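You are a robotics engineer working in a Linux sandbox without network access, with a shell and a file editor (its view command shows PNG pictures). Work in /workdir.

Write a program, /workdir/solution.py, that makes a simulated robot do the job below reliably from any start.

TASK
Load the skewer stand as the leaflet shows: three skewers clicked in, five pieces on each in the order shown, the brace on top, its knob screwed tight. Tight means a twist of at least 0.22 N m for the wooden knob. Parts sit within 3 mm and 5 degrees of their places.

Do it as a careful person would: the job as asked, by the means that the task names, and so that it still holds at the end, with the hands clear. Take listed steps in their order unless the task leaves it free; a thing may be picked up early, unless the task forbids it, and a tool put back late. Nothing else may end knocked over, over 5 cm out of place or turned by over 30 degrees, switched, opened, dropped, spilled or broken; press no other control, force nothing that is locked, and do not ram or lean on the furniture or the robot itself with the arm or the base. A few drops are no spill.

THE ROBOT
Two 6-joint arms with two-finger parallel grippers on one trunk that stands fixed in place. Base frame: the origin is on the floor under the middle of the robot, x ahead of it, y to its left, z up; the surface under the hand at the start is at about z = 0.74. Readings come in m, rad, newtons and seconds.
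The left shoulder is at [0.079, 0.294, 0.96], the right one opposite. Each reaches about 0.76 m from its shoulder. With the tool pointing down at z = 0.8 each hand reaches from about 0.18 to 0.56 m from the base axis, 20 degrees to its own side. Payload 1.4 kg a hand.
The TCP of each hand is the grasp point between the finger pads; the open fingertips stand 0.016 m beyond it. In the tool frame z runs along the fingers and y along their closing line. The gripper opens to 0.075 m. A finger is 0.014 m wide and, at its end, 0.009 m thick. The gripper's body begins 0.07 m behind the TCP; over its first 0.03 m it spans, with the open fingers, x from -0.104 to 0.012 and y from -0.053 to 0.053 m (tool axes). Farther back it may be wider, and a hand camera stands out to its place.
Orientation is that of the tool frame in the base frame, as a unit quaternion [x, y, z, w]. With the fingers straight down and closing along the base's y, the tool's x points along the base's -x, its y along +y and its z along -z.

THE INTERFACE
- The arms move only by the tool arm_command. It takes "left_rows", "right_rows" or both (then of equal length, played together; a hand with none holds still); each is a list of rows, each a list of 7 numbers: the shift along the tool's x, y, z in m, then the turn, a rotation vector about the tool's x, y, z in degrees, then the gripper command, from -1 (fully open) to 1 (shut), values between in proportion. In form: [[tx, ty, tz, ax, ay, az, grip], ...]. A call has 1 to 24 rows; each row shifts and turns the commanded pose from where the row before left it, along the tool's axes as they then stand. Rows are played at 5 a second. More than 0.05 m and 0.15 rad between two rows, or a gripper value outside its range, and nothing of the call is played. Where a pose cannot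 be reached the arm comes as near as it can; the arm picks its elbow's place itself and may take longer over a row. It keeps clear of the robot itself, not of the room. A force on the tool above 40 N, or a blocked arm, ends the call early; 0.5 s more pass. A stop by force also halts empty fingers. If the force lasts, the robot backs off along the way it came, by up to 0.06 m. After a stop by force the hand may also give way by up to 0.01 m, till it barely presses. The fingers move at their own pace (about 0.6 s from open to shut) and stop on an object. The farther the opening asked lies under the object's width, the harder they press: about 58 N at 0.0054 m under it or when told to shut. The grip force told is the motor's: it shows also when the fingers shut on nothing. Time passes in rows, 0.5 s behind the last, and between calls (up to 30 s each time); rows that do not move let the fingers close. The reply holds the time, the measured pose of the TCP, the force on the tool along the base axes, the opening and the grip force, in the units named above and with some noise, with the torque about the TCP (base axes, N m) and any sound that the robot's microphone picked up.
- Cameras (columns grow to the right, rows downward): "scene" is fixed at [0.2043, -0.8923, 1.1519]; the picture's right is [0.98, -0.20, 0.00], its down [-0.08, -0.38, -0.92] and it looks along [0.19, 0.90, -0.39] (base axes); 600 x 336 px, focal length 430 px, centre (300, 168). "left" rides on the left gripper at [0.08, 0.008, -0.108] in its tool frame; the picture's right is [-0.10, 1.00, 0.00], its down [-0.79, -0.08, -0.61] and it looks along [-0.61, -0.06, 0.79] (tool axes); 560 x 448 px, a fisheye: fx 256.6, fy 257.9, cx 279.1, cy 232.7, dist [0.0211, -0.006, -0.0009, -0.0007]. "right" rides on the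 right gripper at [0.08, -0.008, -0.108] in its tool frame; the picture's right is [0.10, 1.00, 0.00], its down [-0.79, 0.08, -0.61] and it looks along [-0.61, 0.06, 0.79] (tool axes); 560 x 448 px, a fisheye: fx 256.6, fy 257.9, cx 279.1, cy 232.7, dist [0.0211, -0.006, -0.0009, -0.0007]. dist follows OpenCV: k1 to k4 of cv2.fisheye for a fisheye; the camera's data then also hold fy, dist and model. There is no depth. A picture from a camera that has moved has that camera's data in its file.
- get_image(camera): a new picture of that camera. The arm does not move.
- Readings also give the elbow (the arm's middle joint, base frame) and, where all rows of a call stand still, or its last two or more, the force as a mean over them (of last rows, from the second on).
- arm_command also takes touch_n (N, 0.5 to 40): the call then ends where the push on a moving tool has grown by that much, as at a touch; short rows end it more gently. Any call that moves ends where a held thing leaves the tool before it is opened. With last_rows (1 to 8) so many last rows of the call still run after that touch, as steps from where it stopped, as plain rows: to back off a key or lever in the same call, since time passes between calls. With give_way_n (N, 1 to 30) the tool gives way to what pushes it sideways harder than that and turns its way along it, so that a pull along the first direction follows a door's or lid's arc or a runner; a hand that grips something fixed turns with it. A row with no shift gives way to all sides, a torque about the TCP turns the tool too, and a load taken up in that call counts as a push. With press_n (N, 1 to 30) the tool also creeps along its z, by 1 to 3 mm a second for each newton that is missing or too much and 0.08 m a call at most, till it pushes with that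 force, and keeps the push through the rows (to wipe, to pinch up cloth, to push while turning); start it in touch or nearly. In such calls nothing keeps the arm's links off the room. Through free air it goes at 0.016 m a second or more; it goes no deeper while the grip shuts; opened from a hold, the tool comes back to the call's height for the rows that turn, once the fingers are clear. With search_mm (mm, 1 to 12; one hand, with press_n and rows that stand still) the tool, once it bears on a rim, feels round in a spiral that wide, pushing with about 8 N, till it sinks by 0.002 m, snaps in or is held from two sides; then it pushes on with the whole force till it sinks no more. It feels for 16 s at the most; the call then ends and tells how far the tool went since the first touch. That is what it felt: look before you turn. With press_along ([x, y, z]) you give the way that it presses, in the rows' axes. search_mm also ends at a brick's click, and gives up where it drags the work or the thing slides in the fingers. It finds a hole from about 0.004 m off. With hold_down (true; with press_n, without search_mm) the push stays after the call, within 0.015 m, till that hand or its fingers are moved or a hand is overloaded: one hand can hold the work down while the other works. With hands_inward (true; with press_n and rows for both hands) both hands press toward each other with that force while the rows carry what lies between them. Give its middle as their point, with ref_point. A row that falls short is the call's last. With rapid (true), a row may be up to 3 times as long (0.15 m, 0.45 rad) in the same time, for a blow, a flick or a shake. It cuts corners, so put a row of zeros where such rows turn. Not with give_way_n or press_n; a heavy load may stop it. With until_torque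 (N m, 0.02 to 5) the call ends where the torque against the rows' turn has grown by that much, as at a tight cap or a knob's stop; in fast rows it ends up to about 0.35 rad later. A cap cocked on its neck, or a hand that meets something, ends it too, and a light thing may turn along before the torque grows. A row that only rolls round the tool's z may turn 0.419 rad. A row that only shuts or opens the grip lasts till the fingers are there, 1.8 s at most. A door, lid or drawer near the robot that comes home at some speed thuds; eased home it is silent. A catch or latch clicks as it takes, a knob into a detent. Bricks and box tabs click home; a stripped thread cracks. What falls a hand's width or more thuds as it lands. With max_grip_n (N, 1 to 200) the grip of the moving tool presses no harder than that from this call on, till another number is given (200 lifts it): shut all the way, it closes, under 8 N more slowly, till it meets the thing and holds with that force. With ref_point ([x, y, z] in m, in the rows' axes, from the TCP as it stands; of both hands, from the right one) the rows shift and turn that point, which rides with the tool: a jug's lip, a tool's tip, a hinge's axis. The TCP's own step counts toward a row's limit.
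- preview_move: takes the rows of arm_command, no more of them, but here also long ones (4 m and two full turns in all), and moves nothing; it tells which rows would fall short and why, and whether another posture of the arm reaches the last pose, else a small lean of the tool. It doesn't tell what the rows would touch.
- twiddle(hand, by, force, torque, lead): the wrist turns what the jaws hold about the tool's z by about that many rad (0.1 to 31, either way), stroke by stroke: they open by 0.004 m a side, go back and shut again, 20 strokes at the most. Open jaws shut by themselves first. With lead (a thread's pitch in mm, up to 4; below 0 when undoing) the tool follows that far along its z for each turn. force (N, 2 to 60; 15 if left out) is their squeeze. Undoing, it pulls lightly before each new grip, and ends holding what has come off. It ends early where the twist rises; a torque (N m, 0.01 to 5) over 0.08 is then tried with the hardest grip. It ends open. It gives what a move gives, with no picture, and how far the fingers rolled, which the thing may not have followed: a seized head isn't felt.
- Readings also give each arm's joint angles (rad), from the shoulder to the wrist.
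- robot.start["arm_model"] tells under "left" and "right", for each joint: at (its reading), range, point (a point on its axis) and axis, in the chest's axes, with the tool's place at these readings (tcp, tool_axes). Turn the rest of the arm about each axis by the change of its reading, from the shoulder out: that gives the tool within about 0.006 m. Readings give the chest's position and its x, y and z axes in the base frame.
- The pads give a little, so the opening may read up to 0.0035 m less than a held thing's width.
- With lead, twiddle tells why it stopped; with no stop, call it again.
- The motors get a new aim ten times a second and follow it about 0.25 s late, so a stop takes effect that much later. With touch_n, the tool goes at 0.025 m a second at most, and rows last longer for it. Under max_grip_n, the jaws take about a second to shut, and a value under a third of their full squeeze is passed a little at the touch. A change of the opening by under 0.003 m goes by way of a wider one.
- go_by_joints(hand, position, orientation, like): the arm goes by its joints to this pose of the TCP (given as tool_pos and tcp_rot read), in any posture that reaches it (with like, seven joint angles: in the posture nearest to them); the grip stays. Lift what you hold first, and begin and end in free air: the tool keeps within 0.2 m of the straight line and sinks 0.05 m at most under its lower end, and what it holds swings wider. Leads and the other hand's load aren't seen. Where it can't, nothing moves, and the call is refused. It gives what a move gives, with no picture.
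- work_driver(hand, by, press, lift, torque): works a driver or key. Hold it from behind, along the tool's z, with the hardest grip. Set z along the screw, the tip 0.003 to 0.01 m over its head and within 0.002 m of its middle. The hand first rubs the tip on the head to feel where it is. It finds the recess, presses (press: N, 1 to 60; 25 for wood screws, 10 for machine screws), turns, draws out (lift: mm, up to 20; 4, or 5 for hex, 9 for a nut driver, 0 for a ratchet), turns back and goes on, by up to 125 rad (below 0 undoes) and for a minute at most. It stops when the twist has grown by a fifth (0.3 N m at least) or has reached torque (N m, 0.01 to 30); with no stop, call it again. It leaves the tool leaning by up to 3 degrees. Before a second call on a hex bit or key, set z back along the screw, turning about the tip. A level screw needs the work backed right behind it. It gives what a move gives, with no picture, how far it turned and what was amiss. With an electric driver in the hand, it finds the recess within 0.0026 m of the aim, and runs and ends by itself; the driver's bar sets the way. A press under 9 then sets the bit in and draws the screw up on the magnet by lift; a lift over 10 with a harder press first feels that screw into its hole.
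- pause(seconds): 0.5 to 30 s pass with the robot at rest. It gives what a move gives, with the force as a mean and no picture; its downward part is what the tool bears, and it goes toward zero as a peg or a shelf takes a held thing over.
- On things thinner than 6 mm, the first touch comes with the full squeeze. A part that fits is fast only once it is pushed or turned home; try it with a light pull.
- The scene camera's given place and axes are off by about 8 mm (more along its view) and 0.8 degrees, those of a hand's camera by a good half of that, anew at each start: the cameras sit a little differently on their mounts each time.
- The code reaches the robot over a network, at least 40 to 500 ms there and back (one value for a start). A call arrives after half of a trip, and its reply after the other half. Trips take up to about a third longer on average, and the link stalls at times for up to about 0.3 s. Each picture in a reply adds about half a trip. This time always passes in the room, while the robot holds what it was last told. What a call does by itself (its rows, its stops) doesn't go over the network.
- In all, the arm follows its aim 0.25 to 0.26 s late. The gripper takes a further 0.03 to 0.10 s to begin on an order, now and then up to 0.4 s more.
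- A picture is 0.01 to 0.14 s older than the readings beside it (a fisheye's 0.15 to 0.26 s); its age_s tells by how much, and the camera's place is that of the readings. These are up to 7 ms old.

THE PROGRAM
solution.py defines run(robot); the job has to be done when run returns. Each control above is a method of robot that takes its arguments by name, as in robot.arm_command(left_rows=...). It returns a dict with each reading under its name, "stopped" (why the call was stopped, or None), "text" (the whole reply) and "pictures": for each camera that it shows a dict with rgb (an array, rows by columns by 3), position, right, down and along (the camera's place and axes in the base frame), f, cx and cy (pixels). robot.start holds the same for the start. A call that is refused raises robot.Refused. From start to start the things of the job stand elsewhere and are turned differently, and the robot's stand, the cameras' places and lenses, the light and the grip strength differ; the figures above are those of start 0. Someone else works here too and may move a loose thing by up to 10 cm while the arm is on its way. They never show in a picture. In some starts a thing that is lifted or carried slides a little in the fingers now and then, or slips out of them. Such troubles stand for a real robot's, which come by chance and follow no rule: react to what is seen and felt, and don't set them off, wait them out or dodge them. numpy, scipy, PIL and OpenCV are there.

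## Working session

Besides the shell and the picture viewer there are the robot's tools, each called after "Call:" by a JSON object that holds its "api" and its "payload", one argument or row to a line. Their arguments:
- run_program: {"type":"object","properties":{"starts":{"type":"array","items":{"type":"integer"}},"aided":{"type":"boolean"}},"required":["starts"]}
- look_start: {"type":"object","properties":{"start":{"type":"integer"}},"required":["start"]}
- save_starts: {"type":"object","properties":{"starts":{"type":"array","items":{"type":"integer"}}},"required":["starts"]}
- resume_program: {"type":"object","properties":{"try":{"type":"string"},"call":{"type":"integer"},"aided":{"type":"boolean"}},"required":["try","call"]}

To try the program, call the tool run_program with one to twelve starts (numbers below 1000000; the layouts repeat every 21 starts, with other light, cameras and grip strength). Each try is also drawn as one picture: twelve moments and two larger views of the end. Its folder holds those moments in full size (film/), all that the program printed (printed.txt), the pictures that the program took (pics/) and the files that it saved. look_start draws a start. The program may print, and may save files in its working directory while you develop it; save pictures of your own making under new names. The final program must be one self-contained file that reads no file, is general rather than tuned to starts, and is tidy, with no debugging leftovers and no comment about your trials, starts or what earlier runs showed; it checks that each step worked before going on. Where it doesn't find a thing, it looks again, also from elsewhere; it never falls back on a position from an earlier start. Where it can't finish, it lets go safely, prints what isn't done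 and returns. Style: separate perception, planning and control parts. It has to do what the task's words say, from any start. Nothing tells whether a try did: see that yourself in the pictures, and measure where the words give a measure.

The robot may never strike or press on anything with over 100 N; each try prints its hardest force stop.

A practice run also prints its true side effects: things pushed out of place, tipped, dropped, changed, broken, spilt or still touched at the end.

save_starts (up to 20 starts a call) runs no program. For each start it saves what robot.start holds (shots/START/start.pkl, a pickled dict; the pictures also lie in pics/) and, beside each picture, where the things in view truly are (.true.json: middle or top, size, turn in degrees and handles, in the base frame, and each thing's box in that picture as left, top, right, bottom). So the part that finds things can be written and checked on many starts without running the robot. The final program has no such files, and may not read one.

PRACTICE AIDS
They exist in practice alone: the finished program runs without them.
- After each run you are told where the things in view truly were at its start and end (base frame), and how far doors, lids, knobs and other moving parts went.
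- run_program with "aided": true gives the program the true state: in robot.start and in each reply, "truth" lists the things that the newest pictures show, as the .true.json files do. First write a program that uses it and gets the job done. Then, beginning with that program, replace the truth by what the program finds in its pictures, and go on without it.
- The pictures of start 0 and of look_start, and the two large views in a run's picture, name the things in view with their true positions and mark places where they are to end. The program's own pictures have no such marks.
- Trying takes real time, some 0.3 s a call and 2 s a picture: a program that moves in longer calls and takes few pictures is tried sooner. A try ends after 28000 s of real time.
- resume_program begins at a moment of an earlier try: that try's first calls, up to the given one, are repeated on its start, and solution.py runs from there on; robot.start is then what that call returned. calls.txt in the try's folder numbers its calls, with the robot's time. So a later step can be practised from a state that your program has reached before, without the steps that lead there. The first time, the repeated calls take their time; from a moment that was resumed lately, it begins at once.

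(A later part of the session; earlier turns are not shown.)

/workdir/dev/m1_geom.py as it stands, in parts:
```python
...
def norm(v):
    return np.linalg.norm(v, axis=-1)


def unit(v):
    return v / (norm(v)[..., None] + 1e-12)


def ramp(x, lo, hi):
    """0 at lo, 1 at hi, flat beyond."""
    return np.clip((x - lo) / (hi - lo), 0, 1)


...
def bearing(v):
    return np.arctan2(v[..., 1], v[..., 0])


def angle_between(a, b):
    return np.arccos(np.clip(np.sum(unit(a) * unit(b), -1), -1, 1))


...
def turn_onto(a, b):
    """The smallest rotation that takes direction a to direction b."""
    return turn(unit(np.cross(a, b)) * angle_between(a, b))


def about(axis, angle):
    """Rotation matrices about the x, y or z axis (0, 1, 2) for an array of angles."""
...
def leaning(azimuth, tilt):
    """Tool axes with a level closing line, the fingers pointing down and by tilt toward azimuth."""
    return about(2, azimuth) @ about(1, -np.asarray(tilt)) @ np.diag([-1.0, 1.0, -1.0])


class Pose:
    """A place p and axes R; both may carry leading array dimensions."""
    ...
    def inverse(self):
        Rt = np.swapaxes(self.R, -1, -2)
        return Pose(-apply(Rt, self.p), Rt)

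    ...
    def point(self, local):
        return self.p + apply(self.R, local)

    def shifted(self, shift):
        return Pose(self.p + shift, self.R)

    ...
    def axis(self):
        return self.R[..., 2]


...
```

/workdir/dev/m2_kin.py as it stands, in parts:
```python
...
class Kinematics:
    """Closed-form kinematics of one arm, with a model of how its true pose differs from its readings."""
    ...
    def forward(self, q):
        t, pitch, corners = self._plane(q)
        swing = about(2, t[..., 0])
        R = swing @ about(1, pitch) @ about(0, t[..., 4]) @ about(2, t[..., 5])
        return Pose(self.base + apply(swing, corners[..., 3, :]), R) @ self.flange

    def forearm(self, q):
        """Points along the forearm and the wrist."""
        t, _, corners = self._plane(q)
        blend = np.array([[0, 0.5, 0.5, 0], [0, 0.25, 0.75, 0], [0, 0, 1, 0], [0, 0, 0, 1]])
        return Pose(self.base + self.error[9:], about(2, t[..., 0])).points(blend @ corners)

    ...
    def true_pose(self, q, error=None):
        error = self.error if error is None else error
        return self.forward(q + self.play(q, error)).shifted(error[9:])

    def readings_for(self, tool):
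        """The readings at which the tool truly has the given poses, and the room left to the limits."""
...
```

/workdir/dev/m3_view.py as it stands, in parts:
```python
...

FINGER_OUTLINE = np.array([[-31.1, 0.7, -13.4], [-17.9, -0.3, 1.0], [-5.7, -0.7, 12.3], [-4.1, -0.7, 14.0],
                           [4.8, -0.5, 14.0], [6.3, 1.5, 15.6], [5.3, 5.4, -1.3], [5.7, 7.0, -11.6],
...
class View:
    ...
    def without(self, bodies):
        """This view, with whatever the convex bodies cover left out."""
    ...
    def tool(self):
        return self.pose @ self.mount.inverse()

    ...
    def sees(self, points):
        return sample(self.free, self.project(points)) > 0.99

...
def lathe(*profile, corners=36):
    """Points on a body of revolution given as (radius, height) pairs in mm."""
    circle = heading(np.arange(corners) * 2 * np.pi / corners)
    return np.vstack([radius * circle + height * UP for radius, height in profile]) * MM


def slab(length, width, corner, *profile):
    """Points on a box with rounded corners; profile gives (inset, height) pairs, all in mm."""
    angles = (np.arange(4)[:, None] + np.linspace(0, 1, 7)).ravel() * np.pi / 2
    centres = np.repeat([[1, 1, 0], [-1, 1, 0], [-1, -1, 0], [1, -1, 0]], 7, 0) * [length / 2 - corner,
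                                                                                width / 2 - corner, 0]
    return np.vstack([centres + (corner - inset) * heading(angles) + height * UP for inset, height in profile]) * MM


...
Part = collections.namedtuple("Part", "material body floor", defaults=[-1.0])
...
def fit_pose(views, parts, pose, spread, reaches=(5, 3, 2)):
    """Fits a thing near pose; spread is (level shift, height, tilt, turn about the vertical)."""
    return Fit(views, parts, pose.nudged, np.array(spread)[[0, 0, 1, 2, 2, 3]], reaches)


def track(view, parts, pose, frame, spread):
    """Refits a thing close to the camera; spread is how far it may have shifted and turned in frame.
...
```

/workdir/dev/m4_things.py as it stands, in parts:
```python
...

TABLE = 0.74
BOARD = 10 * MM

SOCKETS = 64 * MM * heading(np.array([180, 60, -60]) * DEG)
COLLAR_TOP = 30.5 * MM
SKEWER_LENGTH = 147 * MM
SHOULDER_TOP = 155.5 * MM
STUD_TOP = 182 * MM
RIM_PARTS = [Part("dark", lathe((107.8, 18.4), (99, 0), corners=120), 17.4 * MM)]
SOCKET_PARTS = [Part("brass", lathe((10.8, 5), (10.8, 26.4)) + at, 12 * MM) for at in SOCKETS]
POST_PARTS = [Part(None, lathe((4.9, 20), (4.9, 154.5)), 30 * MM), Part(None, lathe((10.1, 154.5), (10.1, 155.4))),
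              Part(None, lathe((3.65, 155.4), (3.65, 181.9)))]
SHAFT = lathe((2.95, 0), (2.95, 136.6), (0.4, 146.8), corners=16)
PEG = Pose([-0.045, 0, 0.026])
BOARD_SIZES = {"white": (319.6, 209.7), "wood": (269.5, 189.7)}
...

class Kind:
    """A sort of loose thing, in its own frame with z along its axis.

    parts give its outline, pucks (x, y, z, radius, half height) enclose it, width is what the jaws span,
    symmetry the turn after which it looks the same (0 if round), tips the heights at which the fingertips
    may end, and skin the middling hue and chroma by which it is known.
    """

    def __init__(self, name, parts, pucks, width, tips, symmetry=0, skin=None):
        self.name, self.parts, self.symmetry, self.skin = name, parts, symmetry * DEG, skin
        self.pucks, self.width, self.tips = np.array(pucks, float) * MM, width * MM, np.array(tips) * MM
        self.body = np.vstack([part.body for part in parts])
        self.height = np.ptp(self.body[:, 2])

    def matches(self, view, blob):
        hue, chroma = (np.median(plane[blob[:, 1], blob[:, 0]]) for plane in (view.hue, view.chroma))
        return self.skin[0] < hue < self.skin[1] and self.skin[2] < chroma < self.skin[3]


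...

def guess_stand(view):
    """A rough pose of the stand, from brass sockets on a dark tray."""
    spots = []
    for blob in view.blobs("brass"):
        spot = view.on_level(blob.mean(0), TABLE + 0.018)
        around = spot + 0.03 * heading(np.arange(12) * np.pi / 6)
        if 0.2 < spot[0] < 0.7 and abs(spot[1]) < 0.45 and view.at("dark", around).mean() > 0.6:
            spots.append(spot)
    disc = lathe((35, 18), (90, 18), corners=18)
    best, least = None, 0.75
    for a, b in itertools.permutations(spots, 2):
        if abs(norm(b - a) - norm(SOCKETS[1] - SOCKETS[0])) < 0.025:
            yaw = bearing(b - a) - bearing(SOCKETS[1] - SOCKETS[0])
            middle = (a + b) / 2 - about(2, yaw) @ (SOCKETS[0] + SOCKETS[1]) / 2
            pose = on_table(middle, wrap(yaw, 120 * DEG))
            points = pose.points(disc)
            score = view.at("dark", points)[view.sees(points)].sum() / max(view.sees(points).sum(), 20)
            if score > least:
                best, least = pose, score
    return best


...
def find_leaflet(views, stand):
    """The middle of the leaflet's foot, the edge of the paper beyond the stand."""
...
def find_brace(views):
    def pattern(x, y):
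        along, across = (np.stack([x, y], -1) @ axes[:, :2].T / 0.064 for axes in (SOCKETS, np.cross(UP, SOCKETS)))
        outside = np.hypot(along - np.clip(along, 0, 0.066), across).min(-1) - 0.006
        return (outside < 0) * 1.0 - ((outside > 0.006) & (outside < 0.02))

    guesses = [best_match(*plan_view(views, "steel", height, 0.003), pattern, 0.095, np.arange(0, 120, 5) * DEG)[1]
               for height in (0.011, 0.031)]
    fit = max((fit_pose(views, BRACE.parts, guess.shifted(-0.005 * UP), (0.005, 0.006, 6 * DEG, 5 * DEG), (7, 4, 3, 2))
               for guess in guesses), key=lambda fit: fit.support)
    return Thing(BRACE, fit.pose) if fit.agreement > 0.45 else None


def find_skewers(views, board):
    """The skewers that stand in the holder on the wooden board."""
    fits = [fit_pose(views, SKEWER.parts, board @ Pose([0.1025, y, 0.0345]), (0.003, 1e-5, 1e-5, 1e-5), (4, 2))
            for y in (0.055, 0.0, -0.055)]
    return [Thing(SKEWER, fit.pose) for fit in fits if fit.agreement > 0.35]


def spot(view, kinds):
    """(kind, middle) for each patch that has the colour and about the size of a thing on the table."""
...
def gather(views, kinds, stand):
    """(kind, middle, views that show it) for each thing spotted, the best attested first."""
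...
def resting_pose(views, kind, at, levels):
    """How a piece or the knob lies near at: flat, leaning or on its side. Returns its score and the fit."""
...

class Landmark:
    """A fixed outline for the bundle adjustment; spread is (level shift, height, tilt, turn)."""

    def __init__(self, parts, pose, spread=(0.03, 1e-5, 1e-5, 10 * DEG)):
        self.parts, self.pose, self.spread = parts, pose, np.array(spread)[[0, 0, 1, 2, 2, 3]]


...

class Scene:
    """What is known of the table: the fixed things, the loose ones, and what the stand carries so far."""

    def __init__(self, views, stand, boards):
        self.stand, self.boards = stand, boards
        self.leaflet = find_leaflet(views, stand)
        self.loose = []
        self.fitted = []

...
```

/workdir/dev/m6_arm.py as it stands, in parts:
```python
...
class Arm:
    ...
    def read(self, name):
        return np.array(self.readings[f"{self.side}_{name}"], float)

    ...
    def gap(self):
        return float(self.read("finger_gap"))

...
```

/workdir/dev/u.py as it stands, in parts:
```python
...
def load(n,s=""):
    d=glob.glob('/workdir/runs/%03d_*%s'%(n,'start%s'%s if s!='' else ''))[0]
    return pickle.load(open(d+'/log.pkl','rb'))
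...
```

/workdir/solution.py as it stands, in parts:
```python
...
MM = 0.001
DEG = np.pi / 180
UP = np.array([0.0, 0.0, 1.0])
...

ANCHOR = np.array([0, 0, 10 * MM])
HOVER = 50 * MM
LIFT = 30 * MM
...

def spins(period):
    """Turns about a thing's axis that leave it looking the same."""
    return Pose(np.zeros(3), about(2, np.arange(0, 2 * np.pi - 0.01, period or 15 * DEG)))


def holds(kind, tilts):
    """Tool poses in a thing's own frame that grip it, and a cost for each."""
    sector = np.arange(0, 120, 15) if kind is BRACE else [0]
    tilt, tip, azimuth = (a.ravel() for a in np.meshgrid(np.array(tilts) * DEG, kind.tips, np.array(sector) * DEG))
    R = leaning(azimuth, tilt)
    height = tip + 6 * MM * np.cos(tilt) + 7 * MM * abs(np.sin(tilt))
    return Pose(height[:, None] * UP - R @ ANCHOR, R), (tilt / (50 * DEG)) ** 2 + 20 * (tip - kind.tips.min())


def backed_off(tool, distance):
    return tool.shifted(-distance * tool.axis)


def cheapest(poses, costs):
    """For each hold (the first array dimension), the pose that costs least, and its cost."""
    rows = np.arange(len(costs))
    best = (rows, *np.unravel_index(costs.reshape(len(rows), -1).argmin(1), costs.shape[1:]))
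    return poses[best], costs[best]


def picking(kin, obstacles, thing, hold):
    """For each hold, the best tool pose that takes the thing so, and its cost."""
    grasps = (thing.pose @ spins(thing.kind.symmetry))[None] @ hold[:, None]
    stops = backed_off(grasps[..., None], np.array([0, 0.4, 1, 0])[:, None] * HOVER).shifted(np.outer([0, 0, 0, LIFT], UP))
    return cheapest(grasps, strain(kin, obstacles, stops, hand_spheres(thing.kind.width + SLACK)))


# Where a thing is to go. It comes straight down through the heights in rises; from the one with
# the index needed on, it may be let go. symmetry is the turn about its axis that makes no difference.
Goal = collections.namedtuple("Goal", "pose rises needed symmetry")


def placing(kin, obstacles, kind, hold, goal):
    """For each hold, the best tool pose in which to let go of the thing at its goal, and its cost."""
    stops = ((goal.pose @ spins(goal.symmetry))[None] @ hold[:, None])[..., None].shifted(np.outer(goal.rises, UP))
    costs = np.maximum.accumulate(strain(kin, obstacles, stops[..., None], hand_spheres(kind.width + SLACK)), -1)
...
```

```bash
cd /workdir/dev; python - <<'E'
s=open('m4_things.py').read()
a=s.index('class Kind:');b=s.index('def guess_stand')
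s=s[:a]+'''def spins(period):
    """Turns about a thing's axis that leave it looking the same; a period of 0 stands for a round thing."""
    return Pose(np.zeros(3), about(2, np.arange(0, 2 * np.pi - 0.01, period or 15 * DEG)))


class Kind:
    """A sort of loose thing, in its own frame with z along its axis.

    parts give its outline, pucks (x, y, z, radius, half height) enclose it, width is what the jaws span,
    tips the heights at which the fingertips may end, symmetry the turn after which it looks the same
    (0 if round), and skin the middling hue and chroma by which it is known.
    """

    def __init__(self, name, parts, pucks, width, tips, symmetry=0, skin=None):
        self.name, self.parts, self.symmetry, self.skin = name, parts, symmetry * DEG, skin
        self.pucks, self.width, self.tips = np.array(pucks, float) * MM, width * MM, np.array(tips) * MM
        self.body = np.vstack([part.body for part in parts])
        self.height = np.ptp(self.body[:, 2])
        self.foot = (self.pucks[:, 2] - self.pucks[:, 4]).min() * UP
        self.twins = spins(self.symmetry)

    def matches(self, view, blob):
        hue, chroma = (np.median(plane[blob[:, 1], blob[:, 0]]) for plane in (view.hue, view.chroma))
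        return self.skin[0] < hue < self.skin[1] and self.skin[2] < chroma < self.skin[3]

    def close_up(self, view, pose):
        """The parts that show from close by."""
        return self.parts

    def like(self, pose, other):
        """Of the poses in which the thing looks the same as in pose, the one turned most like other."""
        twins = pose @ self.twins
        twin = twins[np.sum(twins.R * other.R, (1, 2)).argmax()]
        return twin if self.symmetry else Pose(twin.p, turn_onto(other.axis, twin.axis) @ other.R)


class Piece(Kind):
    """A piece of food: round or square with rounded edges, a hole along its axis, and alike at both ends."""

    def __init__(self, name, width, height, corner, edge, skin):
        rounding = [(edge, -height / 2), (0.3 * edge, 0.3 * edge - height / 2), (0, edge - height / 2)]
        body = slab(width, width, corner, *rounding, *[(inset, -z) for inset, z in rounding])
        super().__init__(name, [Part(name, body)], [(0, 0, 0, norm(body[:, :2]).max() / MM, height / 2)], width,
                         [z - height / 2 for z in (12, 8, 3.5) if height - z > 11], 90 * (corner < width / 2), skin)
        self.twins = Pose(np.zeros(3), np.vstack([self.twins.R, about(0, np.pi) @ self.twins.R]))

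    def close_up(self, view, pose):
        facing = unit(view.pose.p - pose.p) @ pose.axis
        hole = Part(None, lathe((4.5, np.sign(facing) * self.height / 2 / MM)))
        return self.parts + [hole] * int(abs(facing) > 0.3)


PIECES = [Piece("onion", 34.6, 18, 17.3, 1.3, (-48, -15, 0.18, 1.0)),
          Piece("pork", 30.8, 27, 7.8, 2.0, (8, 28, 0.18, 0.38)),
          Piece("pickle", 28.7, 19, 14.35, 1.4, (85, 112, 0.4, 1.3)),
          Piece("sausage", 31.2, 23, 15.6, 1.2, (10, 30, 0.38, 0.9)),
          Piece("pineapple", 30.3, 20, 6.4, 2.2, (72, 85, 0.5, 1.3))]
SKEWER = Kind("skewer", [Part("steel", lathe((10.3, -0.6))), Part(None, SHAFT, 8 * MM)],
              [(0, 0, -2, 9.5, 2), (0, 0, -12, 5, 5)] + [(0, 0, z, 3, 10) for z in range(17, 138, 20)], 5.8, (90, 100))
BRACE = Kind("brace", [Part("steel", lathe((15, 14)))]
             + [Part("steel", (slab(50, 12.4, 0.1, (0, 5)) + [0.035, 0, 0]) @ about(2, bearing(at)).T) for at in SOCKETS]
             + [Part("steel", lathe((9.8, 5.5)) + at) for at in SOCKETS],
             [(0, 0, 7, 15, 7)] + [(*at[:2] * f / MM, 3, 9.8, 3) for at in SOCKETS for f in (0.4, 0.7, 1)],
             30, (6.5,), 120)
KNOB = Kind("knob", [Part("knob", lathe((10.4, -12.3), (17.6, -6.4), (17.6, 4.3), (16.2, 6.4))),
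                     Part(None, lathe((10.4, -27), (10.4, -12.3)))],
            [(0, 0, -1, 17.6, 7.4), (0, 0, -17.5, 10.4, 9.5)], 35, (-6,), 0, (32, 44, 0.36, 0.7))
WANTED = {SKEWER: 3, **{kind: 3 for kind in PIECES}, BRACE: 1, KNOB: 1}


class Thing:
    def __init__(self, kind, pose):
        self.kind, self.pose = kind, pose


'''+s[b:]
s=s.replace("fit_pose(views, SKEWER.parts, board @","fit_pose(views, SKEWER.parts[:1], board @")
s=s.replace("return Thing(BRACE, fit.pose) if fit.agreement > 0.45 else None","return [Thing(BRACE, fit.pose)] if fit.agreement > 0.45 else []")
s=s.replace("STUD_TOP = 182 * MM\n","BRACE_TOP = 169.5 * MM\nSTUD_TOP = 182 * MM\nTRAY = 5 * MM\n")
a=s.index('class Scene:')
s=s[:a]+'''def colour_share(view, kind, pose):
    """How much of a thing's middle shows its colour, or None where it is out of sight."""
    points = pose.points(0.6 * kind.parts[0].body)
    seen = view.sees(points)
    return view.at(kind.name, points[seen]).mean() if seen.mean() > 0.7 else None


def refit(view, kind, pose, spread, frame=None):
    """A thing from close by; spread is how far it may have shifted (mm) and turned (degrees) in frame."""
    spread = np.array(spread) * np.repeat([MM, DEG], 3)
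    return track(view, kind.close_up(view, pose), pose, frame or Pose(pose.p), spread)


def fit_in_hand(view, load):
    """How a thing sits in the jaws, which is mostly as it was taken, but may have slid. Returns the fit."""
    steady = (1.5, 1, 0.5, 2, 4, 1) if load.kind is SKEWER else (1.5, 1.5, 1.5, 3, 3, 3)
    grip, pose = view.tool @ Pose(ANCHOR), view.tool @ load.pose
    fit = refit(view, load.kind, pose, steady, grip)
    for pivot in (0, -12, 12) if fit.agreement < 0.55 else ():
        turned = grip @ Pose(np.zeros(3), about(1, pivot * DEG)) @ grip.inverse() @ pose
        slid = refit(view, load.kind, turned, (5, 1.5, 5, 3, 10, 3), grip)
        fit = slid if slid.agreement > fit.agreement + 0.08 else fit
    return fit


class Scene:
    """What is known of the table: the fixed things, the loose ones, and what the stand carries so far."""

    def __init__(self, views, stand, boards):
        self.stand, self.boards = stand, boards
        self.leaflet = find_leaflet(views, stand)
        self.loose = find_skewers(views, boards["wood"]) + find_brace(views)
        self.fitted = []
        self.look_for(views, PIECES)
        self.look_for(views, [KNOB])

    def of_kind(self, kind):
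        return [thing for thing in self.loose if thing.kind is kind]

    def lacking(self, kind):
        """How many things of a kind are yet to go on the stand."""
        return WANTED[kind] - sum(thing.kind is kind for thing in self.fitted)

    def on_socket(self, socket):
        """The skewer and the pieces on a socket, from the bottom up."""
        return [thing for thing in self.fitted if norm(thing.pose.p[:2] - SOCKETS[socket, :2]) < 0.01]

    def stack_top(self, socket):
        return COLLAR_TOP + sum(thing.kind.height for thing in self.on_socket(socket)[1:])

    def brace_on_peg(self):
        return any(norm(thing.pose.p - (self.boards["wood"] @ PEG).p) < 0.015 for thing in self.of_kind(BRACE))

    def over_edge(self, at):
        """How far a point lies outside the nearest board, seen from above."""
        return min((abs(pose.inverse().point(at)[:2]) - np.array(BOARD_SIZES[name]) * MM / 2).max()
                   for name, pose in self.boards.items())

    def levels(self, at):
        """The heights of the surfaces on which a thing near at may rest, the lowest first."""
        if norm((at - self.stand.p)[:2]) < 0.1:
            return [TABLE + TRAY]
        return [TABLE] * int(self.over_edge(at) > -0.012) + [TABLE + BOARD] * int(self.over_edge(at) < 0.008)

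    def stand_parts(self):
        """The outline of the stand as it now is."""
        parts = RIM_PARTS + POST_PARTS
        for socket, at in enumerate(SOCKETS):
            count, collar = len(self.on_socket(socket)), at + COLLAR_TOP * UP
            shaft = Part(None, SHAFT + collar, self.stack_top(socket) + 6 * MM)
            bare = Part("steel", SKEWER.parts[0].body + collar)
            parts = parts + ([SOCKET_PARTS[socket]], [shaft, bare], [shaft])[min(count, 2)]
        if not self.lacking(BRACE):
            parts = [part for part in parts if part is not POST_PARTS[2]] + [Part(None, lathe((3.65, 170), (3.65, 181.9)))]
            parts += [Part(part.material, part.body + SHOULDER_TOP * UP) for part in BRACE.parts]
        return parts

    def stand_in(self, view):
        """The stand's pose as one view has it, or None if it isn't where it was."""
        fit = fit_pose([view], self.stand_parts(), self.stand, (4 * MM, 3 * MM, 0.5 * DEG, 1 * DEG), (8, 4, 2, 2))
        print('    stand', fit.x[:3] / MM, fit.x[3:] / DEG, 'agree %.2f' % fit.agreement)  #DEV
        return fit.pose if fit.agreement > 0.35 else None

    def past_the_stand(self, view):
        """The view without the stand's post, its sockets and what it carries."""
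        bodies = [part.body for part in POST_PARTS + SOCKET_PARTS]
        bodies += [thing.pose.points(1.15 * part.body) for thing in self.fitted for part in thing.kind.parts]
        return view.without([self.stand.points(body) for body in bodies])

    def look_for(self, views, kinds):
        """Adds the pieces or the knob that the views show where none is known."""
        for kind, at, shown in gather(views, kinds, self.stand):
            paper = self.leaflet.inverse().point(at)
            if (paper[0] < 0.005 or abs(paper[1]) > 0.22) and self._vacant(kind, at):
                score, fit = resting_pose(shown[:5], kind, at, self.levels(at))
                surplus = len(self.of_kind(kind)) >= self.lacking(kind)
                if score > (0.9 if surplus else 0.7) and self._vacant(kind, fit.pose.p):
                    self.loose.append(Thing(kind, settled(fit.pose)))
                    print('    new', kind.name, fit.pose.p / MM, 'tilt %.0f score %.2f' % (angle_between(fit.pose.axis, UP) / DEG, score))  #DEV

    def _vacant(self, kind, at):
        return all(norm((thing.pose.p - at)[:2]) > (0.032 if kind is KNOB else 0.022)
                   for thing in self.loose if thing.kind.skin)

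    def update(self, view):
        """Drops the things that a view shows to be gone, and adds those that it shows anew."""
        view = self.past_the_stand(view)
        near = sorted((thing for thing in self.loose if thing.kind.skin), key=lambda thing: norm(thing.pose.p - view.pose.p))
        unhidden = view
        for thing in near:
            share = colour_share(unhidden, thing.kind, thing.pose)
            if share is not None and share < 0.1 and norm(thing.pose.p - view.pose.p) < 0.33:
                print('    gone', thing.kind.name, thing.pose.p / MM)  #DEV
                self.loose.remove(thing)
            else:
                unhidden = unhidden.without([thing.pose.points(thing.kind.body)])
        self.look_for([view], [kind for kind in PIECES + [KNOB] if self.lacking(kind)])

    def examine(self, view, thing):
        """Refits a loose thing from close by, and drops it if it isn't there."""
        kind, view = thing.kind, self.past_the_stand(view)
        spread = (5, 5, 2, 1, 1, 1) if kind is SKEWER else (5, 5, 2, 4, 4, 5)
        fit = refit(view, kind, thing.pose, spread)
        if kind.skin:
            afresh = resting_pose([view], kind, fit.pose.p, self.levels(fit.pose.p))[1]
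            afresh = refit(view, kind, kind.like(afresh.pose, thing.pose), spread)
            print('    afresh', (afresh.pose.p - thing.pose.p) / MM, 'tilt %.0f agree %.2f against %.2f' % (angle_between(afresh.pose.axis, UP) / DEG, afresh.agreement, fit.agreement))  #DEV
            fit = afresh if afresh.agreement > fit.agreement + 0.06 else fit
        print('    examine', (fit.pose.p - thing.pose.p) / MM, 'tilt %.0f agree %.2f' % (angle_between(fit.pose.axis, UP) / DEG, fit.agreement))  #DEV
        thing.pose = fit.pose if kind is BRACE else settled(fit.pose)
        if fit.agreement < 0.35:
            self.loose.remove(thing)
'''
s=s.replace('''class Landmark:''','''def settled(pose):
    """The pose with a slight tilt taken out: what doesn't lean clearly lies flat."""
    upright = np.sign(pose.axis[2]) * UP
    return Pose(pose.p, turn_onto(pose.axis, upright) @ pose.R) if angle_between(pose.axis, upright) < 9 * DEG else pose


class Landmark:''')
s=s.replace('''TABLE = 0.74
''','''TABLE = 0.74
''')
open('m4_things.py','w').write(s)
s=open('m3_view.py').read()
s=s.replace('''FINGER_OUTLINE = np''','''ANCHOR = np.array([0, 0, 10 * MM])
FINGER_OUTLINE = np''',1)
open('m3_view.py','w').write(s)
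E
cat > m5_plan.py <<'E'
# ======================================================================================
# Planning
# ======================================================================================

HOVER = 50 * MM
LIFT = 30 * MM
SLACK = 14 * MM
OVERHEAD = 22 * MM
LEAD_IN = 5 * MM
TILTS = np.array([-40, -30, -20, -10, 0, 10, 18, 25, 32, 38, 44, 50, 57, 64]) * DEG


def hand_spheres(gap):
    """Spheres (x, y, z, radius) in the tool frame that enclose the fingers, the gripper and its camera."""
    rows = [(11.5, 4.5, -2.5, 2.5, 2), (4, 4.5, -10, 2.5, 3), (-5, 5, -18, 2, 3), (-16, 7, -28, 0, 3),
            (-30, 9, -46, -2, 4), (-46, 12, -66, -5, 4), (-60, 13, -88, -5, 5)]
    fingers = [(x, side * (gap / 2 / MM + r), z, r)
               for z, r, *span in rows for x in np.linspace(*span) for side in (-1, 1)]
    body = [(x, y, -82, 12) for x in np.linspace(-92, 0, 6) for y in np.linspace(-41, 41, 6)]
    back = [(x, y, -105, 20) for x in (-80, -44, -8) for y in (-30, 0, 30)] + [(-44, 0, -140, 40)]
    camera = [(87, 0, -117, 26), (55, 0, -118, 18), (25, 0, -115, 18)]
    return np.array(fingers + body + back + camera) * MM


def carried_spheres(kind, held):
    return np.c_[held.points(kind.pucks[:, :3]), np.hypot(*kind.pucks[:, 3:].T)]


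def upright_pucks(kind, pose):
    """Upright cylinders (x, y, z, radius, half height) that enclose a thing at pose."""
    radius, half = kind.pucks[:, 3:].T
    rise, lean = abs(pose.axis[2]), norm(pose.axis[:2])
    return np.c_[pose.points(kind.pucks[:, :3]), np.hypot(radius, half * lean), half * rise + radius * lean]


class Obstacles:
    """What the arm has to keep clear of: the table and the boards below, and everything that stands on them."""

    def __init__(self, scene, without=()):
        stand = np.array([(0, 0, 91, 5, 91), (0, 0, 152, 10, 3)] + [(*at[:2] / MM, 13, 10.5, 13) for at in SOCKETS]) * MM
        pucks = [np.c_[scene.stand.points(stand[:, :3]), stand[:, 3:]]]
        pucks += [upright_pucks(thing.kind, thing.pose) for thing in scene.loose if thing not in without]
        pucks += [upright_pucks(thing.kind, scene.stand @ thing.pose) for thing in scene.fitted]
        self.pucks, self.tray = np.vstack(pucks), scene.stand.p
        self.boards = [(pose, np.r_[np.array(BOARD_SIZES[name]) * MM / 2, BOARD]) for name, pose in scene.boards.items()]
        slope = about(1, -55 * DEG)
        self.boxes = [(Pose([0, 0, 0.4]), (0.165, 0.42, 0.4)), (Pose([0, 0, 1.0]), (0.11, 0.2, 0.4)),
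                      (scene.leaflet @ Pose(slope @ [0.15, 0, -0.05], slope), (0.15, 0.215, 0.05)),
                      (scene.boards["wood"] @ Pose([0.1025, 0, 0.02]), (0.017, 0.082, 0.011))]
        if not scene.brace_on_peg():
            self.boxes.append((scene.boards["wood"] @ PEG, (0.012, 0.012, 0.02)))

    @staticmethod
    def _from_boxes(boxes, points):
        outside = np.array([abs((points - pose.p) @ pose.R) - half for pose, half in boxes])
        return (norm(np.maximum(outside, 0)) + np.minimum(outside.max(-1), 0)).min(0)

    def gaps(self, centres, radii):
        """For each set of spheres, its least distance from the floor and from everything else."""
        x, y, z = np.moveaxis(centres, -1, 0).astype(np.float32)
        radius, height = np.hypot(x - self.tray[0], y - self.tray[1]), z - TABLE
        floor = np.minimum(height - TRAY * (radius < 0.104), self._from_boxes(self.boards, centres))
        rim = np.hypot(radius - 0.104, np.maximum(height - 0.0145, 0)) - 0.004
        rest = np.minimum(rim, self._from_boxes(self.boxes, centres))
        low, high = centres.reshape(-1, 3).min(0) - 0.09, centres.reshape(-1, 3).max(0) + 0.09
        extent = self.pucks[:, [3, 3, 4]]
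        near = np.all((self.pucks[:, :3] + extent > low) & (self.pucks[:, :3] - extent < high), 1)
        for px, py, pz, radius, half in self.pucks[near].astype(np.float32):
            out, over = np.sqrt((x - px) ** 2 + (y - py) ** 2) - radius, abs(z - pz) - half
            rest = np.minimum(rest, np.where((out > 0) & (over > 0), np.sqrt(out ** 2 + over ** 2), np.maximum(out, over)))
        return (floor - radii).min(-1), (rest - radii).min(-1)

    def arm_gaps(self, kin, q, spheres):
        centres = np.concatenate([kin.true_pose(q).points(spheres[:, :3]), kin.forearm(q)], -2)
        return self.gaps(centres, np.r_[spheres[:, 3], [0.042] * 4])


def via_postures(kin, ends):
    """Postures that a route may pass through: the ends, lifted and drawn in, and a scatter between them."""
    tools = kin.true_pose(ends)
    inward = unit((kin.base - tools.p) * [1, 1, 0])
    shifts = np.array([rise * UP + back * inward for rise in (0.02, 0.05, 0.1, 0.16, 0.23) for back in (0, 0.05, 0.12)])
    lifted, room = kin.readings_for(tools[None].shifted(shifts))
    chance = np.random.default_rng(0)
    blend = np.clip(chance.uniform(-0.3, 1.3, (250, 1)), 0, 1)
    scatter = chance.normal([0, -0.2, -0.1, 0, 0, 0], [0.2, 0.25, 0.3, 0.3, 0.1, 0.1], (250, 6))
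    scatter += ends[0] + blend * (ends[1] - ends[0])
    usable = (kin.inverse(kin.forward(scatter))[1] > 0.1) & (kin.forward(scatter).axis[:, 2] < -0.2)
    return np.vstack([ends, lifted[room > 0.05], scatter[usable]])


def route(kin, start, goal, obstacles, spheres, margin):
    """Postures by which the arm gets from start to goal, or None.

    Away from the ends it keeps the margin, and twice that over the floor, where something unseen may lie.
    """
    ends = np.array([start, goal])
    tight, places = np.array(obstacles.arm_gaps(kin, ends, spheres)) - 2 * MM, kin.true_pose(ends).p
    margins = np.array([[2 * margin], [margin]])

    def free(q):
        away = norm(kin.true_pose(q).p[:, None] - places)
        least = np.minimum((tight[:, None] + 9 * margin * away).min(-1), margins)
        return np.all(obstacles.arm_gaps(kin, q, spheres) > least, 0)

    nodes = via_postures(kin, ends)
    nodes = nodes[free(nodes) | (np.arange(len(nodes)) < 2)]
    points = kin.true_pose(nodes).p
    lengths = 0.05 + norm(points[:, None] - points) + 0.1 * abs(nodes[:, None] - nodes).max(-1)
    checked = set()
    for _ in range(250):
        before = dijkstra(lengths, indices=1, return_predecessors=True)[1]
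        way = [0]
        while way[-1] > 1 or len(way) == 1:
            way.append(before[way[-1]])
        if way[-1] < 0:
            break
        for a, b in zip(way, way[1:]):
            if (a, b) not in checked and not free(np.linspace(nodes[a], nodes[b], int(lengths[a, b] / 0.015))).all():
                lengths[a, b] = lengths[b, a] = np.inf
                break
            checked.add((a, b))
        else:
            return nodes[way[1:]]
    return None


def strain(kin, obstacles, stops, spheres):
    """What it costs to pass through tool poses (the last array dimension); infinite where it can't be done."""
    q, room = kin.readings_for(stops)
    room = room.min(-1)
    cost = np.full(room.shape, np.inf)
    within = (room > 0.05) & (stops.axis[..., 0, 2] < -0.2)
    if within.any():
        floor, rest = (gap.min(-1) for gap in obstacles.arm_gaps(kin, q[within], spheres))
        cost[within] = np.where((floor > 1 * MM) & (rest > 1.5 * MM), 0, np.inf) + (
            ramp(room[within], 0.4, 0.05) ** 2 + 0.3 * ramp(floor, 0.008, 0) + 3 * ramp(rest, 0.012, 0) ** 2
            + 0.05 * np.sum((q[within][:, 0, 4:] - Kinematics.SQUARE[4:]) ** 2, -1))
    return cost


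def holds(kind):
    """Tool poses in a thing's own frame that grip it, and a cost for each."""
    sectors = np.arange(0, 120, 15) * DEG if kind is BRACE else [0.0]
    tilt, tip, azimuth = (a.ravel() for a in np.meshgrid(TILTS, kind.tips, sectors))
    R = leaning(azimuth, tilt)
    height = tip + 6 * MM * np.cos(tilt) + 7 * MM * abs(np.sin(tilt))
    cost = (tilt / (50 * DEG)) ** 2 + 2 * ramp(abs(tilt), 50 * DEG, 64 * DEG) + 20 * (tip - kind.tips.min())
    return Pose(height[:, None] * UP - R @ ANCHOR, R), cost


def backed_off(tool, distance):
    return tool.shifted(-distance * tool.axis)


def grasping(kin, obstacles, kind, grasps):
    """What it costs to come in along the fingers, to grip and to lift."""
    stops = backed_off(grasps[..., None], np.array([0, 0.4, 1, 0])[:, None] * HOVER)
    return strain(kin, obstacles, stops.shifted(np.outer([0, 0, 0, LIFT], UP)), hand_spheres(kind.width + SLACK))


def picking(kin, obstacles, thing, hold):
    """For each hold, the best tool pose that takes the thing so, and its cost."""
    grasps = (thing.pose @ thing.kind.twins)[None] @ hold[:, None]
    costs = grasping(kin, obstacles, thing.kind, grasps)
    return grasps[np.arange(len(costs)), costs.argmin(1)], costs.min(1)


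# Where a thing is to go. ways holds its poses, by alternative and by stop on the way down, and costs what
# it costs to let go there. On the stand, seat is its last pose in the stand's frame and mouth the height
# at which its foot meets its mate; on the table both are None.
Goal = collections.namedtuple("Goal", "ways costs seat mouth")


def placing(kin, obstacles, kind, hold, goal):
    """For each hold, the thing's first and last pose on its best way to the goal, and the cost."""
    stops = goal.ways[None] @ hold[:, None, None]
    costs = strain(kin, obstacles, stops[..., None], hand_spheres(kind.width + SLACK))
    costs = np.maximum.accumulate(costs, -1) + goal.costs
    way, stop = np.unravel_index(costs.reshape(len(costs), -1).argmin(1), costs.shape[1:])
    return goal.ways[way, 0], goal.ways[way, stop], costs.min((1, 2))


def stand_goal(scene, kind, at, mouth, rises, turns=0.0):
    """The goal with its seat at a point of the stand; the thing may be let go at the given rises above it."""
    entry = mouth - at[2] - kind.foot[2]
    stops = Pose(np.outer([entry + OVERHEAD, entry - LEAD_IN, *rises], UP), about(2, np.asarray(turns)))
    ways = (scene.stand @ Pose(at) @ spins(kind.symmetry * (kind is BRACE)))[:, None] @ stops[None]
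    return Goal(ways, np.r_[np.inf, np.inf, 15 * np.array(rises)], Pose(at), mouth)


def open_goals(scene, kind):
    """The places on the stand at which a thing of the kind is still wanted."""
    if kind is BRACE:
        return [stand_goal(scene, kind, SHOULDER_TOP * UP, STUD_TOP, [0])]
    if kind is KNOB:
        goal = stand_goal(scene, kind, BRACE_TOP * UP - kind.foot, STUD_TOP, [7.5 * MM] * 3, np.array([0, 0, -1, -2, -3]) * 30 * DEG)
        return [goal._replace(costs=np.r_[[np.inf] * 4, 0])]
    goals = []
    for socket, at in enumerate(SOCKETS):
        if kind is SKEWER and not scene.on_socket(socket):
            goals.append(stand_goal(scene, kind, at + COLLAR_TOP * UP, SOCKET_TOP, [0]))
        elif all(thing.kind is not kind for thing in scene.on_socket(socket)):
            base, tip = scene.stack_top(socket), COLLAR_TOP + SKEWER_LENGTH
            threaded = tip - base - kind.height - 8 * MM
            rises = np.linspace(threaded, max(threaded - 0.06, 4 * MM), 5)
            goals.append(stand_goal(scene, kind, at + base * UP - kind.foot, tip, rises))
    return goals


def table_goals(scene, kind, without=()):
    """Free places where a thing can be set down upright, or tilted so little that it drops flat; the roomiest first."""
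    obstacles, reach = Obstacles(scene, without), (norm(kind.pucks[:, :2]) + kind.pucks[:, 3]).max()
    tilts = np.array({BRACE: [0], KNOB: [0, -8, 8]}.get(kind, [0, -12, 12, -24, 24])) * DEG
    attitudes = (spins(0).R[:, None] @ about(1, tilts)).reshape(-1, 3, 3)
    bottom = np.minimum((attitudes[:, 2] @ kind.body.T).min(1), kind.foot[2])
    spots = []
    for x, y in itertools.product(np.arange(0.24, 0.53, 0.035), np.arange(-0.56, 0.4, 0.035)):
        at = np.array([x, y, TABLE])
        at[2] = scene.levels(at)[-1]
        room = obstacles.gaps(np.array([[at + 0.015 * UP]]), reach)[1][0]
        if room > 0.015 and abs(scene.over_edge(at)) > reach + 0.005 and norm((at - scene.stand.p)[:2]) > 0.11:
            spots.append((min(room, 0.06) - 0.2 * norm((at - scene.stand.p)[:2]), at))
    goals = []
    for _, at in sorted(spots, key=lambda spot: -spot[0]):
        if all(norm((at - goal.ways.p[0, 0])[:2]) > 0.06 for goal in goals):
            ways = Pose(at - np.outer(bottom, UP), attitudes)[:, None].shifted(np.outer([LIFT, 0], UP))
            goals.append(Goal(ways, np.tile(abs(tilts), 24)[:, None] * 3 + [np.inf, 0], None, None))
    return goals


# One hand takes thing with the tool at grasp, that is by hold, and lets go of it at the pose end of goal.
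Transfer = collections.namedtuple("Transfer", "cost side thing grasp hold goal end")


def transfers(kins, scene, things, goals, without=()):
    """For each pair of a thing and the index of a goal, the cheapest transfer, where there is any."""
    kind, found = things[0].kind, {}
    hold, awkward = holds(kind)
    for side, kin in kins.items():
        picks = [picking(kin, Obstacles(scene, [thing, *without]), thing, hold) for thing in things]
        usable = np.flatnonzero(np.any([np.isfinite(cost) for _, cost in picks], 0))
        for index, goal in enumerate(goals if len(usable) else ()):
            gone = things if len(things) == 1 else []
            _, ends, place = placing(kin, Obstacles(scene, [*gone, *without]), kind, hold[usable], goal)
            for thing, (grasps, pick) in zip(things, picks):
                total = (awkward + pick)[usable] + place
                best = total.argmin()
                if total[best] < found.get((thing, index), [np.inf])[0]:
                    found[thing, index] = Transfer(total[best], side, thing, grasps[usable[best]], hold[usable[best]],
                                                   goal, ends[best])
    return found


def cheapest(options):
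    return min(options, key=lambda option: option.cost, default=None)


def direct_transfer(kins, scene, things, goals):
    """The first step of the cheapest way to bring things to goals, each with one hand and one grip, or None."""
    found = transfers(kins, scene, things, goals)
    slots = [*range(len(goals)), *[None] * (len(things) - len(goals))]
    plans = [[found[pair] for pair in zip(things, order) if pair in found] for order in set(itertools.permutations(slots))]
    return cheapest(min(plans, key=lambda plan: sum(step.cost - 20 for step in plan)))


def detour(kins, scene, thing, goals):
    """The cheapest transfer to a place on the table from which the thing can go on to one of the goals, or None."""
    best = None
    firsts = transfers(kins, scene, [thing], table_goals(scene, thing.kind, [thing])[:20]).values()
    for first in sorted(firsts, key=lambda first: first.cost):
        if best and best.cost < first.cost + 1:
            break
        end = Pose(first.end.p, turn_onto(first.end.axis, UP) @ first.end.R)
        onward = cheapest(transfers(kins, scene, [Thing(thing.kind, end)], goals, [thing]).values())
        if onward and (best is None or first.cost + onward.cost < best.cost):
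            best = first._replace(cost=first.cost + onward.cost)
    return best


def next_transfer(kins, scene, kind):
    """What to move next so that a thing of the kind gets to the stand, or None."""
    things, goals = scene.of_kind(kind), open_goals(scene, kind)
    best = direct_transfer(kins, scene, things, goals)
    if kind is not SKEWER and (best is None or best.cost > 5):
        detours = [detour(kins, scene, thing, goals) for thing in ([best.thing] if best else things)]
        best = cheapest(option for option in [best and best._replace(cost=best.cost - 1), *detours] if option)
    return best


def best_stroke(kins, scene, knob):
    """The hand, its first pose and the angle of the longest clockwise stroke round the knob, or None."""
    azimuths, best = np.arange(270, -271, -10) * DEG, (0.0, None)
    obstacles, spheres = Obstacles(scene), hand_spheres(KNOB.width + SLACK)
    for (side, kin), tilt in itertools.product(kins.items(), np.arange(0, 31, 5) * DEG):
        R = leaning(azimuths, tilt)
        tools = Pose(knob - 7 * MM * UP - R @ ANCHOR, R)
        usable = np.isfinite(strain(kin, obstacles, tools[:, None].shifted(np.outer([0, -0.008, 0.02], UP)), spheres))
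        edges = np.flatnonzero(np.diff(np.r_[0, usable, 0])).reshape(-1, 2)
        for first, after in edges:
            spare = max(0, after - first - 20) // 2
            angle = azimuths[first + spare] - azimuths[after - 1 - spare]
            if angle - 2 * tilt > best[0]:
                best = (angle - 2 * tilt, (side, tools[first + spare], angle))
    return best[1]
E
sed -i 's/^COLLAR_TOP = 30.5 \* MM/SOCKET_TOP = 26.5 * MM\nCOLLAR_TOP = 30.5 * MM/' m4_things.py; grep -n "SOCKET_TOP" m4_things.py
```

```text
9:SOCKET_TOP = 26.5 * MM
```

```bash
cd /workdir; cut -c1-220 runs/017_start0/printed.txt | tail -24; echo; cut -c1-200 runs/016_start0/printed.txt | tail -42
```

```text
    ['clock: 323.1'] az 31.9 p [ 358.9 -114.   203.7] F [2.5 1.6 1.2] M [-0.25  0.47  0.03] gap 33.6 call 171
    ['clock: 341.1'] az 32.3 p [ 359.4 -114.2  202.5] F [ 1.5 -0.1  0.7] M [ 0.18 -0.09  0.03] gap 33.6 call 177
    ['clock: 359.1'] az 32.2 p [ 360.2 -114.4  202.9] F [0.9 0.2 0.4] M [0.   0.02 0.05] gap 32.2 call 183
    ['clock: 377.5'] az 32.3 p [ 359.2 -113.9  201.5] F [0.3 0.  1.6] M [ 0.03 -0.05  0.07] gap 32.8 call 189
    ['clock: 395.5'] az 32.4 p [ 360.2 -115.2  200.5] F [-0.5 -0.2  0.5] M [ 0.23 -0.43  0.08] gap 32.3 call 195
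    ['clock: 414.0'] az 32.8 p [ 359.3 -114.3  199.6] F [ 0.7  0.3 -0.7] M [ 0.14 -0.19  0.06] gap 33.6 call 201
    ['clock: 433.2'] az 32.1 p [ 359.2 -114.3  199.2] F [2.  0.9 0.8] M [-0.06  0.18  0.05] gap 33.5 call 207
    ['clock: 451.2'] az 32.3 p [ 360.2 -115.6  197.7] F [ 1.4  0.5 -0.1] M [0.01 0.07 0.07] gap 33.7 call 213
    ['clock: 468.6', 'stopped in row 3 (right hand): the torque grew by the amount asked; the commanded pose is '] az 113.4 p [ 357.6 -115.7  197.4] F [-1.4  0.8 -0.2] M [-0.32 -0.12 -0.11] gap 33.6 call 219
    ['clock: 470.8'] az 113.5 p [ 358.  -116.4  197.4] F [ 0.5 -0.1  0.5] M [ 0.02 -0.02 -0.03] gap 48.7 call 222
    ['clock: 473.9', 'stopped in row 5 (right hand): the torque grew by the amount asked; the commanded pose is '] az 113.7 p [ 358.1 -116.6  197.7] F [-0.4 -0.2  0.2] M [-0.12 -0.01 -0.03] gap 33.5 call 224
[2.08 0.29 1.46] [-0.12 -0.13 -0.28] 0.6138042434118771
    ['clock: 476.4'] az 113.6 p [ 358.3 -116.   197.6] F [-0.1 -0.5 -0.4] M [-0.01 -0.01 -0.02] gap 48.5 call 227
    ['clock: 479.8', 'stopped in row 4 (right hand): the torque grew by the amount asked; the commanded pose is '] az 113.4 p [ 358.  -116.5  197.7] F [ 0.2 -0.1  0.4] M [-0.02 -0.01  0.01] gap 33.6 call 229
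[1.98 0.46 1.46] [-0.12 -0.09 -0.26] 0.6171877049835958
    ['clock: 482.2'] az 113.5 p [ 357.9 -116.2  197.7] F [-0.2 -0.3  0.6] M [ 0.02 -0.05 -0.04] gap 47.4 call 232
    ['clock: 486.1', 'stopped in row 5 (right hand): the torque grew by the amount asked; the commanded pose is '] az 113.2 p [ 357.9 -116.3  197.6] F [-0.4 -0.3  0.5] M [-0.03  0.02 -0.02] gap 33.5 call 234
[2.   0.85 1.5 ] [-0.04 -0.12 -0.31] 0.601575241595833
    ['clock: 488.6'] az 113.2 p [ 357.9 -116.3  197.6] F [0.5 0.8 1. ] M [-0.03 -0.01 -0.01] gap 48.6 call 237
    ['clock: 497.4'] az 94.7 p [ 357.9 -115.6  197.3] F [2.4 0.3 2.3] M [-0.07  0.    0.61] gap 33.3 call 239
[1.88 0.58 1.58] [ 0.18  0.04 -0.37] 0.6442148630948856

    ['clock: 197.6'] p [ 356.7 -114.9  230.6] F [ 0.   1.  -0.4] M [ 0.05 -0.05 -0.02] gap 32.6 call 110
    ['clock: 203.5'] p [ 356.7 -120.1  231. ] F [ 1.2 -0.2 -1. ] M [-0.01  0.   -0.01] gap 32.6 call 111
  in hand [-0.58  1.12 -2.07] [1.15 3.13 0.4 ] agree 0.55
  height 15.1 miss [ 3.38  6.48 -0.01] ag 0.53 mouth [ 359.28 -113.42  923.71]
  in hand [-0.62  1.06 -2.09] [ 0.4   3.33 -0.23] agree 0.55
  height 7.1 miss [ 4.55  7.17 -0.  ] ag 0.54 mouth [ 359.28 -113.78  923.07]
  in hand [-1.22  1.13 -1.21] [-2.14  1.14 -0.03] agree 0.48
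  height 4.5 miss [ 2.69 -0.91  0.  ] ag 0.52 mouth [ 359.84 -114.04  923.36]
  in hand [-1.28  1.28 -1.22] [-3.05  0.96  0.31] agree 0.47
  height 4.4 miss [-0.19 -1.18  0.  ] ag 0.51 mouth [ 360.67 -114.01  923.86]
  in hand [-1.22  1.19 -1.25] [-2.32  1.21  0.7 ] agree 0.48
  height 4.8 miss [0.87 0.33 0.  ] ag 0.53 mouth [ 360.49 -114.75  923.81]
    ['clock: 218.3'] p [ 361.9 -117.1  215. ] F [-1.9 -1.3  2.9] M [ 0.03 -0.01  0.02] gap 32.6 call 126
below mouth 1.8
    ['clock: 221.9'] p [ 361.8 -117.4  214.9] F [-1.5 -2.   0.7] M [ 0.02 -0.01  0.02] gap 32.6 call 128
below mouth 1.9
    ['clock: 225.5'] p [ 362.5 -116.8  214.8] F [-1.9 -2.3 -0.4] M [0.03 0.02 0.  ] gap 32.6 call 130
below mouth 1.9
    ['clock: 229.1'] p [ 363.2 -117.2  215.3] F [-3.1 -1.4  0.3] M [0.05 0.03 0.02] gap 32.6 call 132
    ['clock: 235.1'] p [ 359.5 -115.1  210.1] F [0.4 0.5 0. ] M [ 0.16 -0.28  0.04] gap 32.6 call 134
    ['clock: 237.1'] p [ 358.8 -115.4  210.6] F [-1.4  1.3 -9.9] M [ 0.15 -0.18 -0.03] gap 32.6 call 136
    ['clock: 239.0'] p [ 359.  -114.6  210.1] F [1.  0.7 1.1] M [ 0.02 -0.04  0.01] gap 32.6 call 138
  in hand [ 1.31  0.63 -0.74] [2.32 0.53 0.34] agree 0.15
  height -8.8 miss [-3.75  5.76 -0.02] ag 0.52 mouth [ 360.07 -113.35  923.56]
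    ['clock: 249.7'] p [ 360.5 -114.1  206. ] F [-0.8 -1.2 -0.7] M [-0.01  0.03  0.  ] gap 34.1 call 143
    ['clock: 255.1'] p [ 358.6 -114.8  205.8] F [1.5 0.1 0.8] M [-0.1   0.17  0.04] gap 34.1 call 144
  in hand [-2.33  0.44 -2.1 ] [-3.91  7.78 -2.01] agree 0.23
  height -10.1 miss [ 4.    2.18 -0.02] ag 0.53 mouth [ 359.52 -113.6   923.82]
    ['clock: 266.7'] p [ 360.6 -113.2  204.6] F [ 0.6 -0.1 -0.4] M [-0.04 -0.01 -0.01] gap 34.2 call 150
    ['clock: 272.1'] p [ 359.4 -115.1  204. ] F [-1.4 -0.8  0.3] M [ 0.16 -0.22  0.06] gap 34.2 call 151
  in hand [ 0.66  1.94 -3.31] [3.72 4.34 0.28] agree 0.13
  height -10.8 miss [-5.23  2.3  -0.03] ag 0.49 mouth [ 359.57 -113.17  923.95]
    ['clock: 283.5'] p [ 360.1 -114.3  204. ] F [-1.1 -0.4  0.1] M [ 0.02 -0.05  0.01] gap 34.3 call 157
    ['clock: 288.9'] p [ 358.  -113.7  203. ] F [ 0.1 -0.4  0.9] M [ 0.   -0.02  0.01] gap 34.3 call 158
  in hand [-1.55  3.78 -3.09] [ 1.47 -2.62 -0.18] agree 0.54
  height -11.0 miss [-0.24 -7.11 -0.03] ag 0.52 mouth [ 358.75 -113.56  923.87]
    ['clock: 300.4'] p [ 360.5 -114.6  203.4] F [ 0.5 -0.3  0.4] M [-0.02  0.    0.01] gap 33.8 call 164
    ['clock: 305.8'] p [ 357.5 -113.5  203.1] F [ 1.3 -0.5  1.8] M [-0.02  0.12  0.06] gap 33.8 call 165
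```

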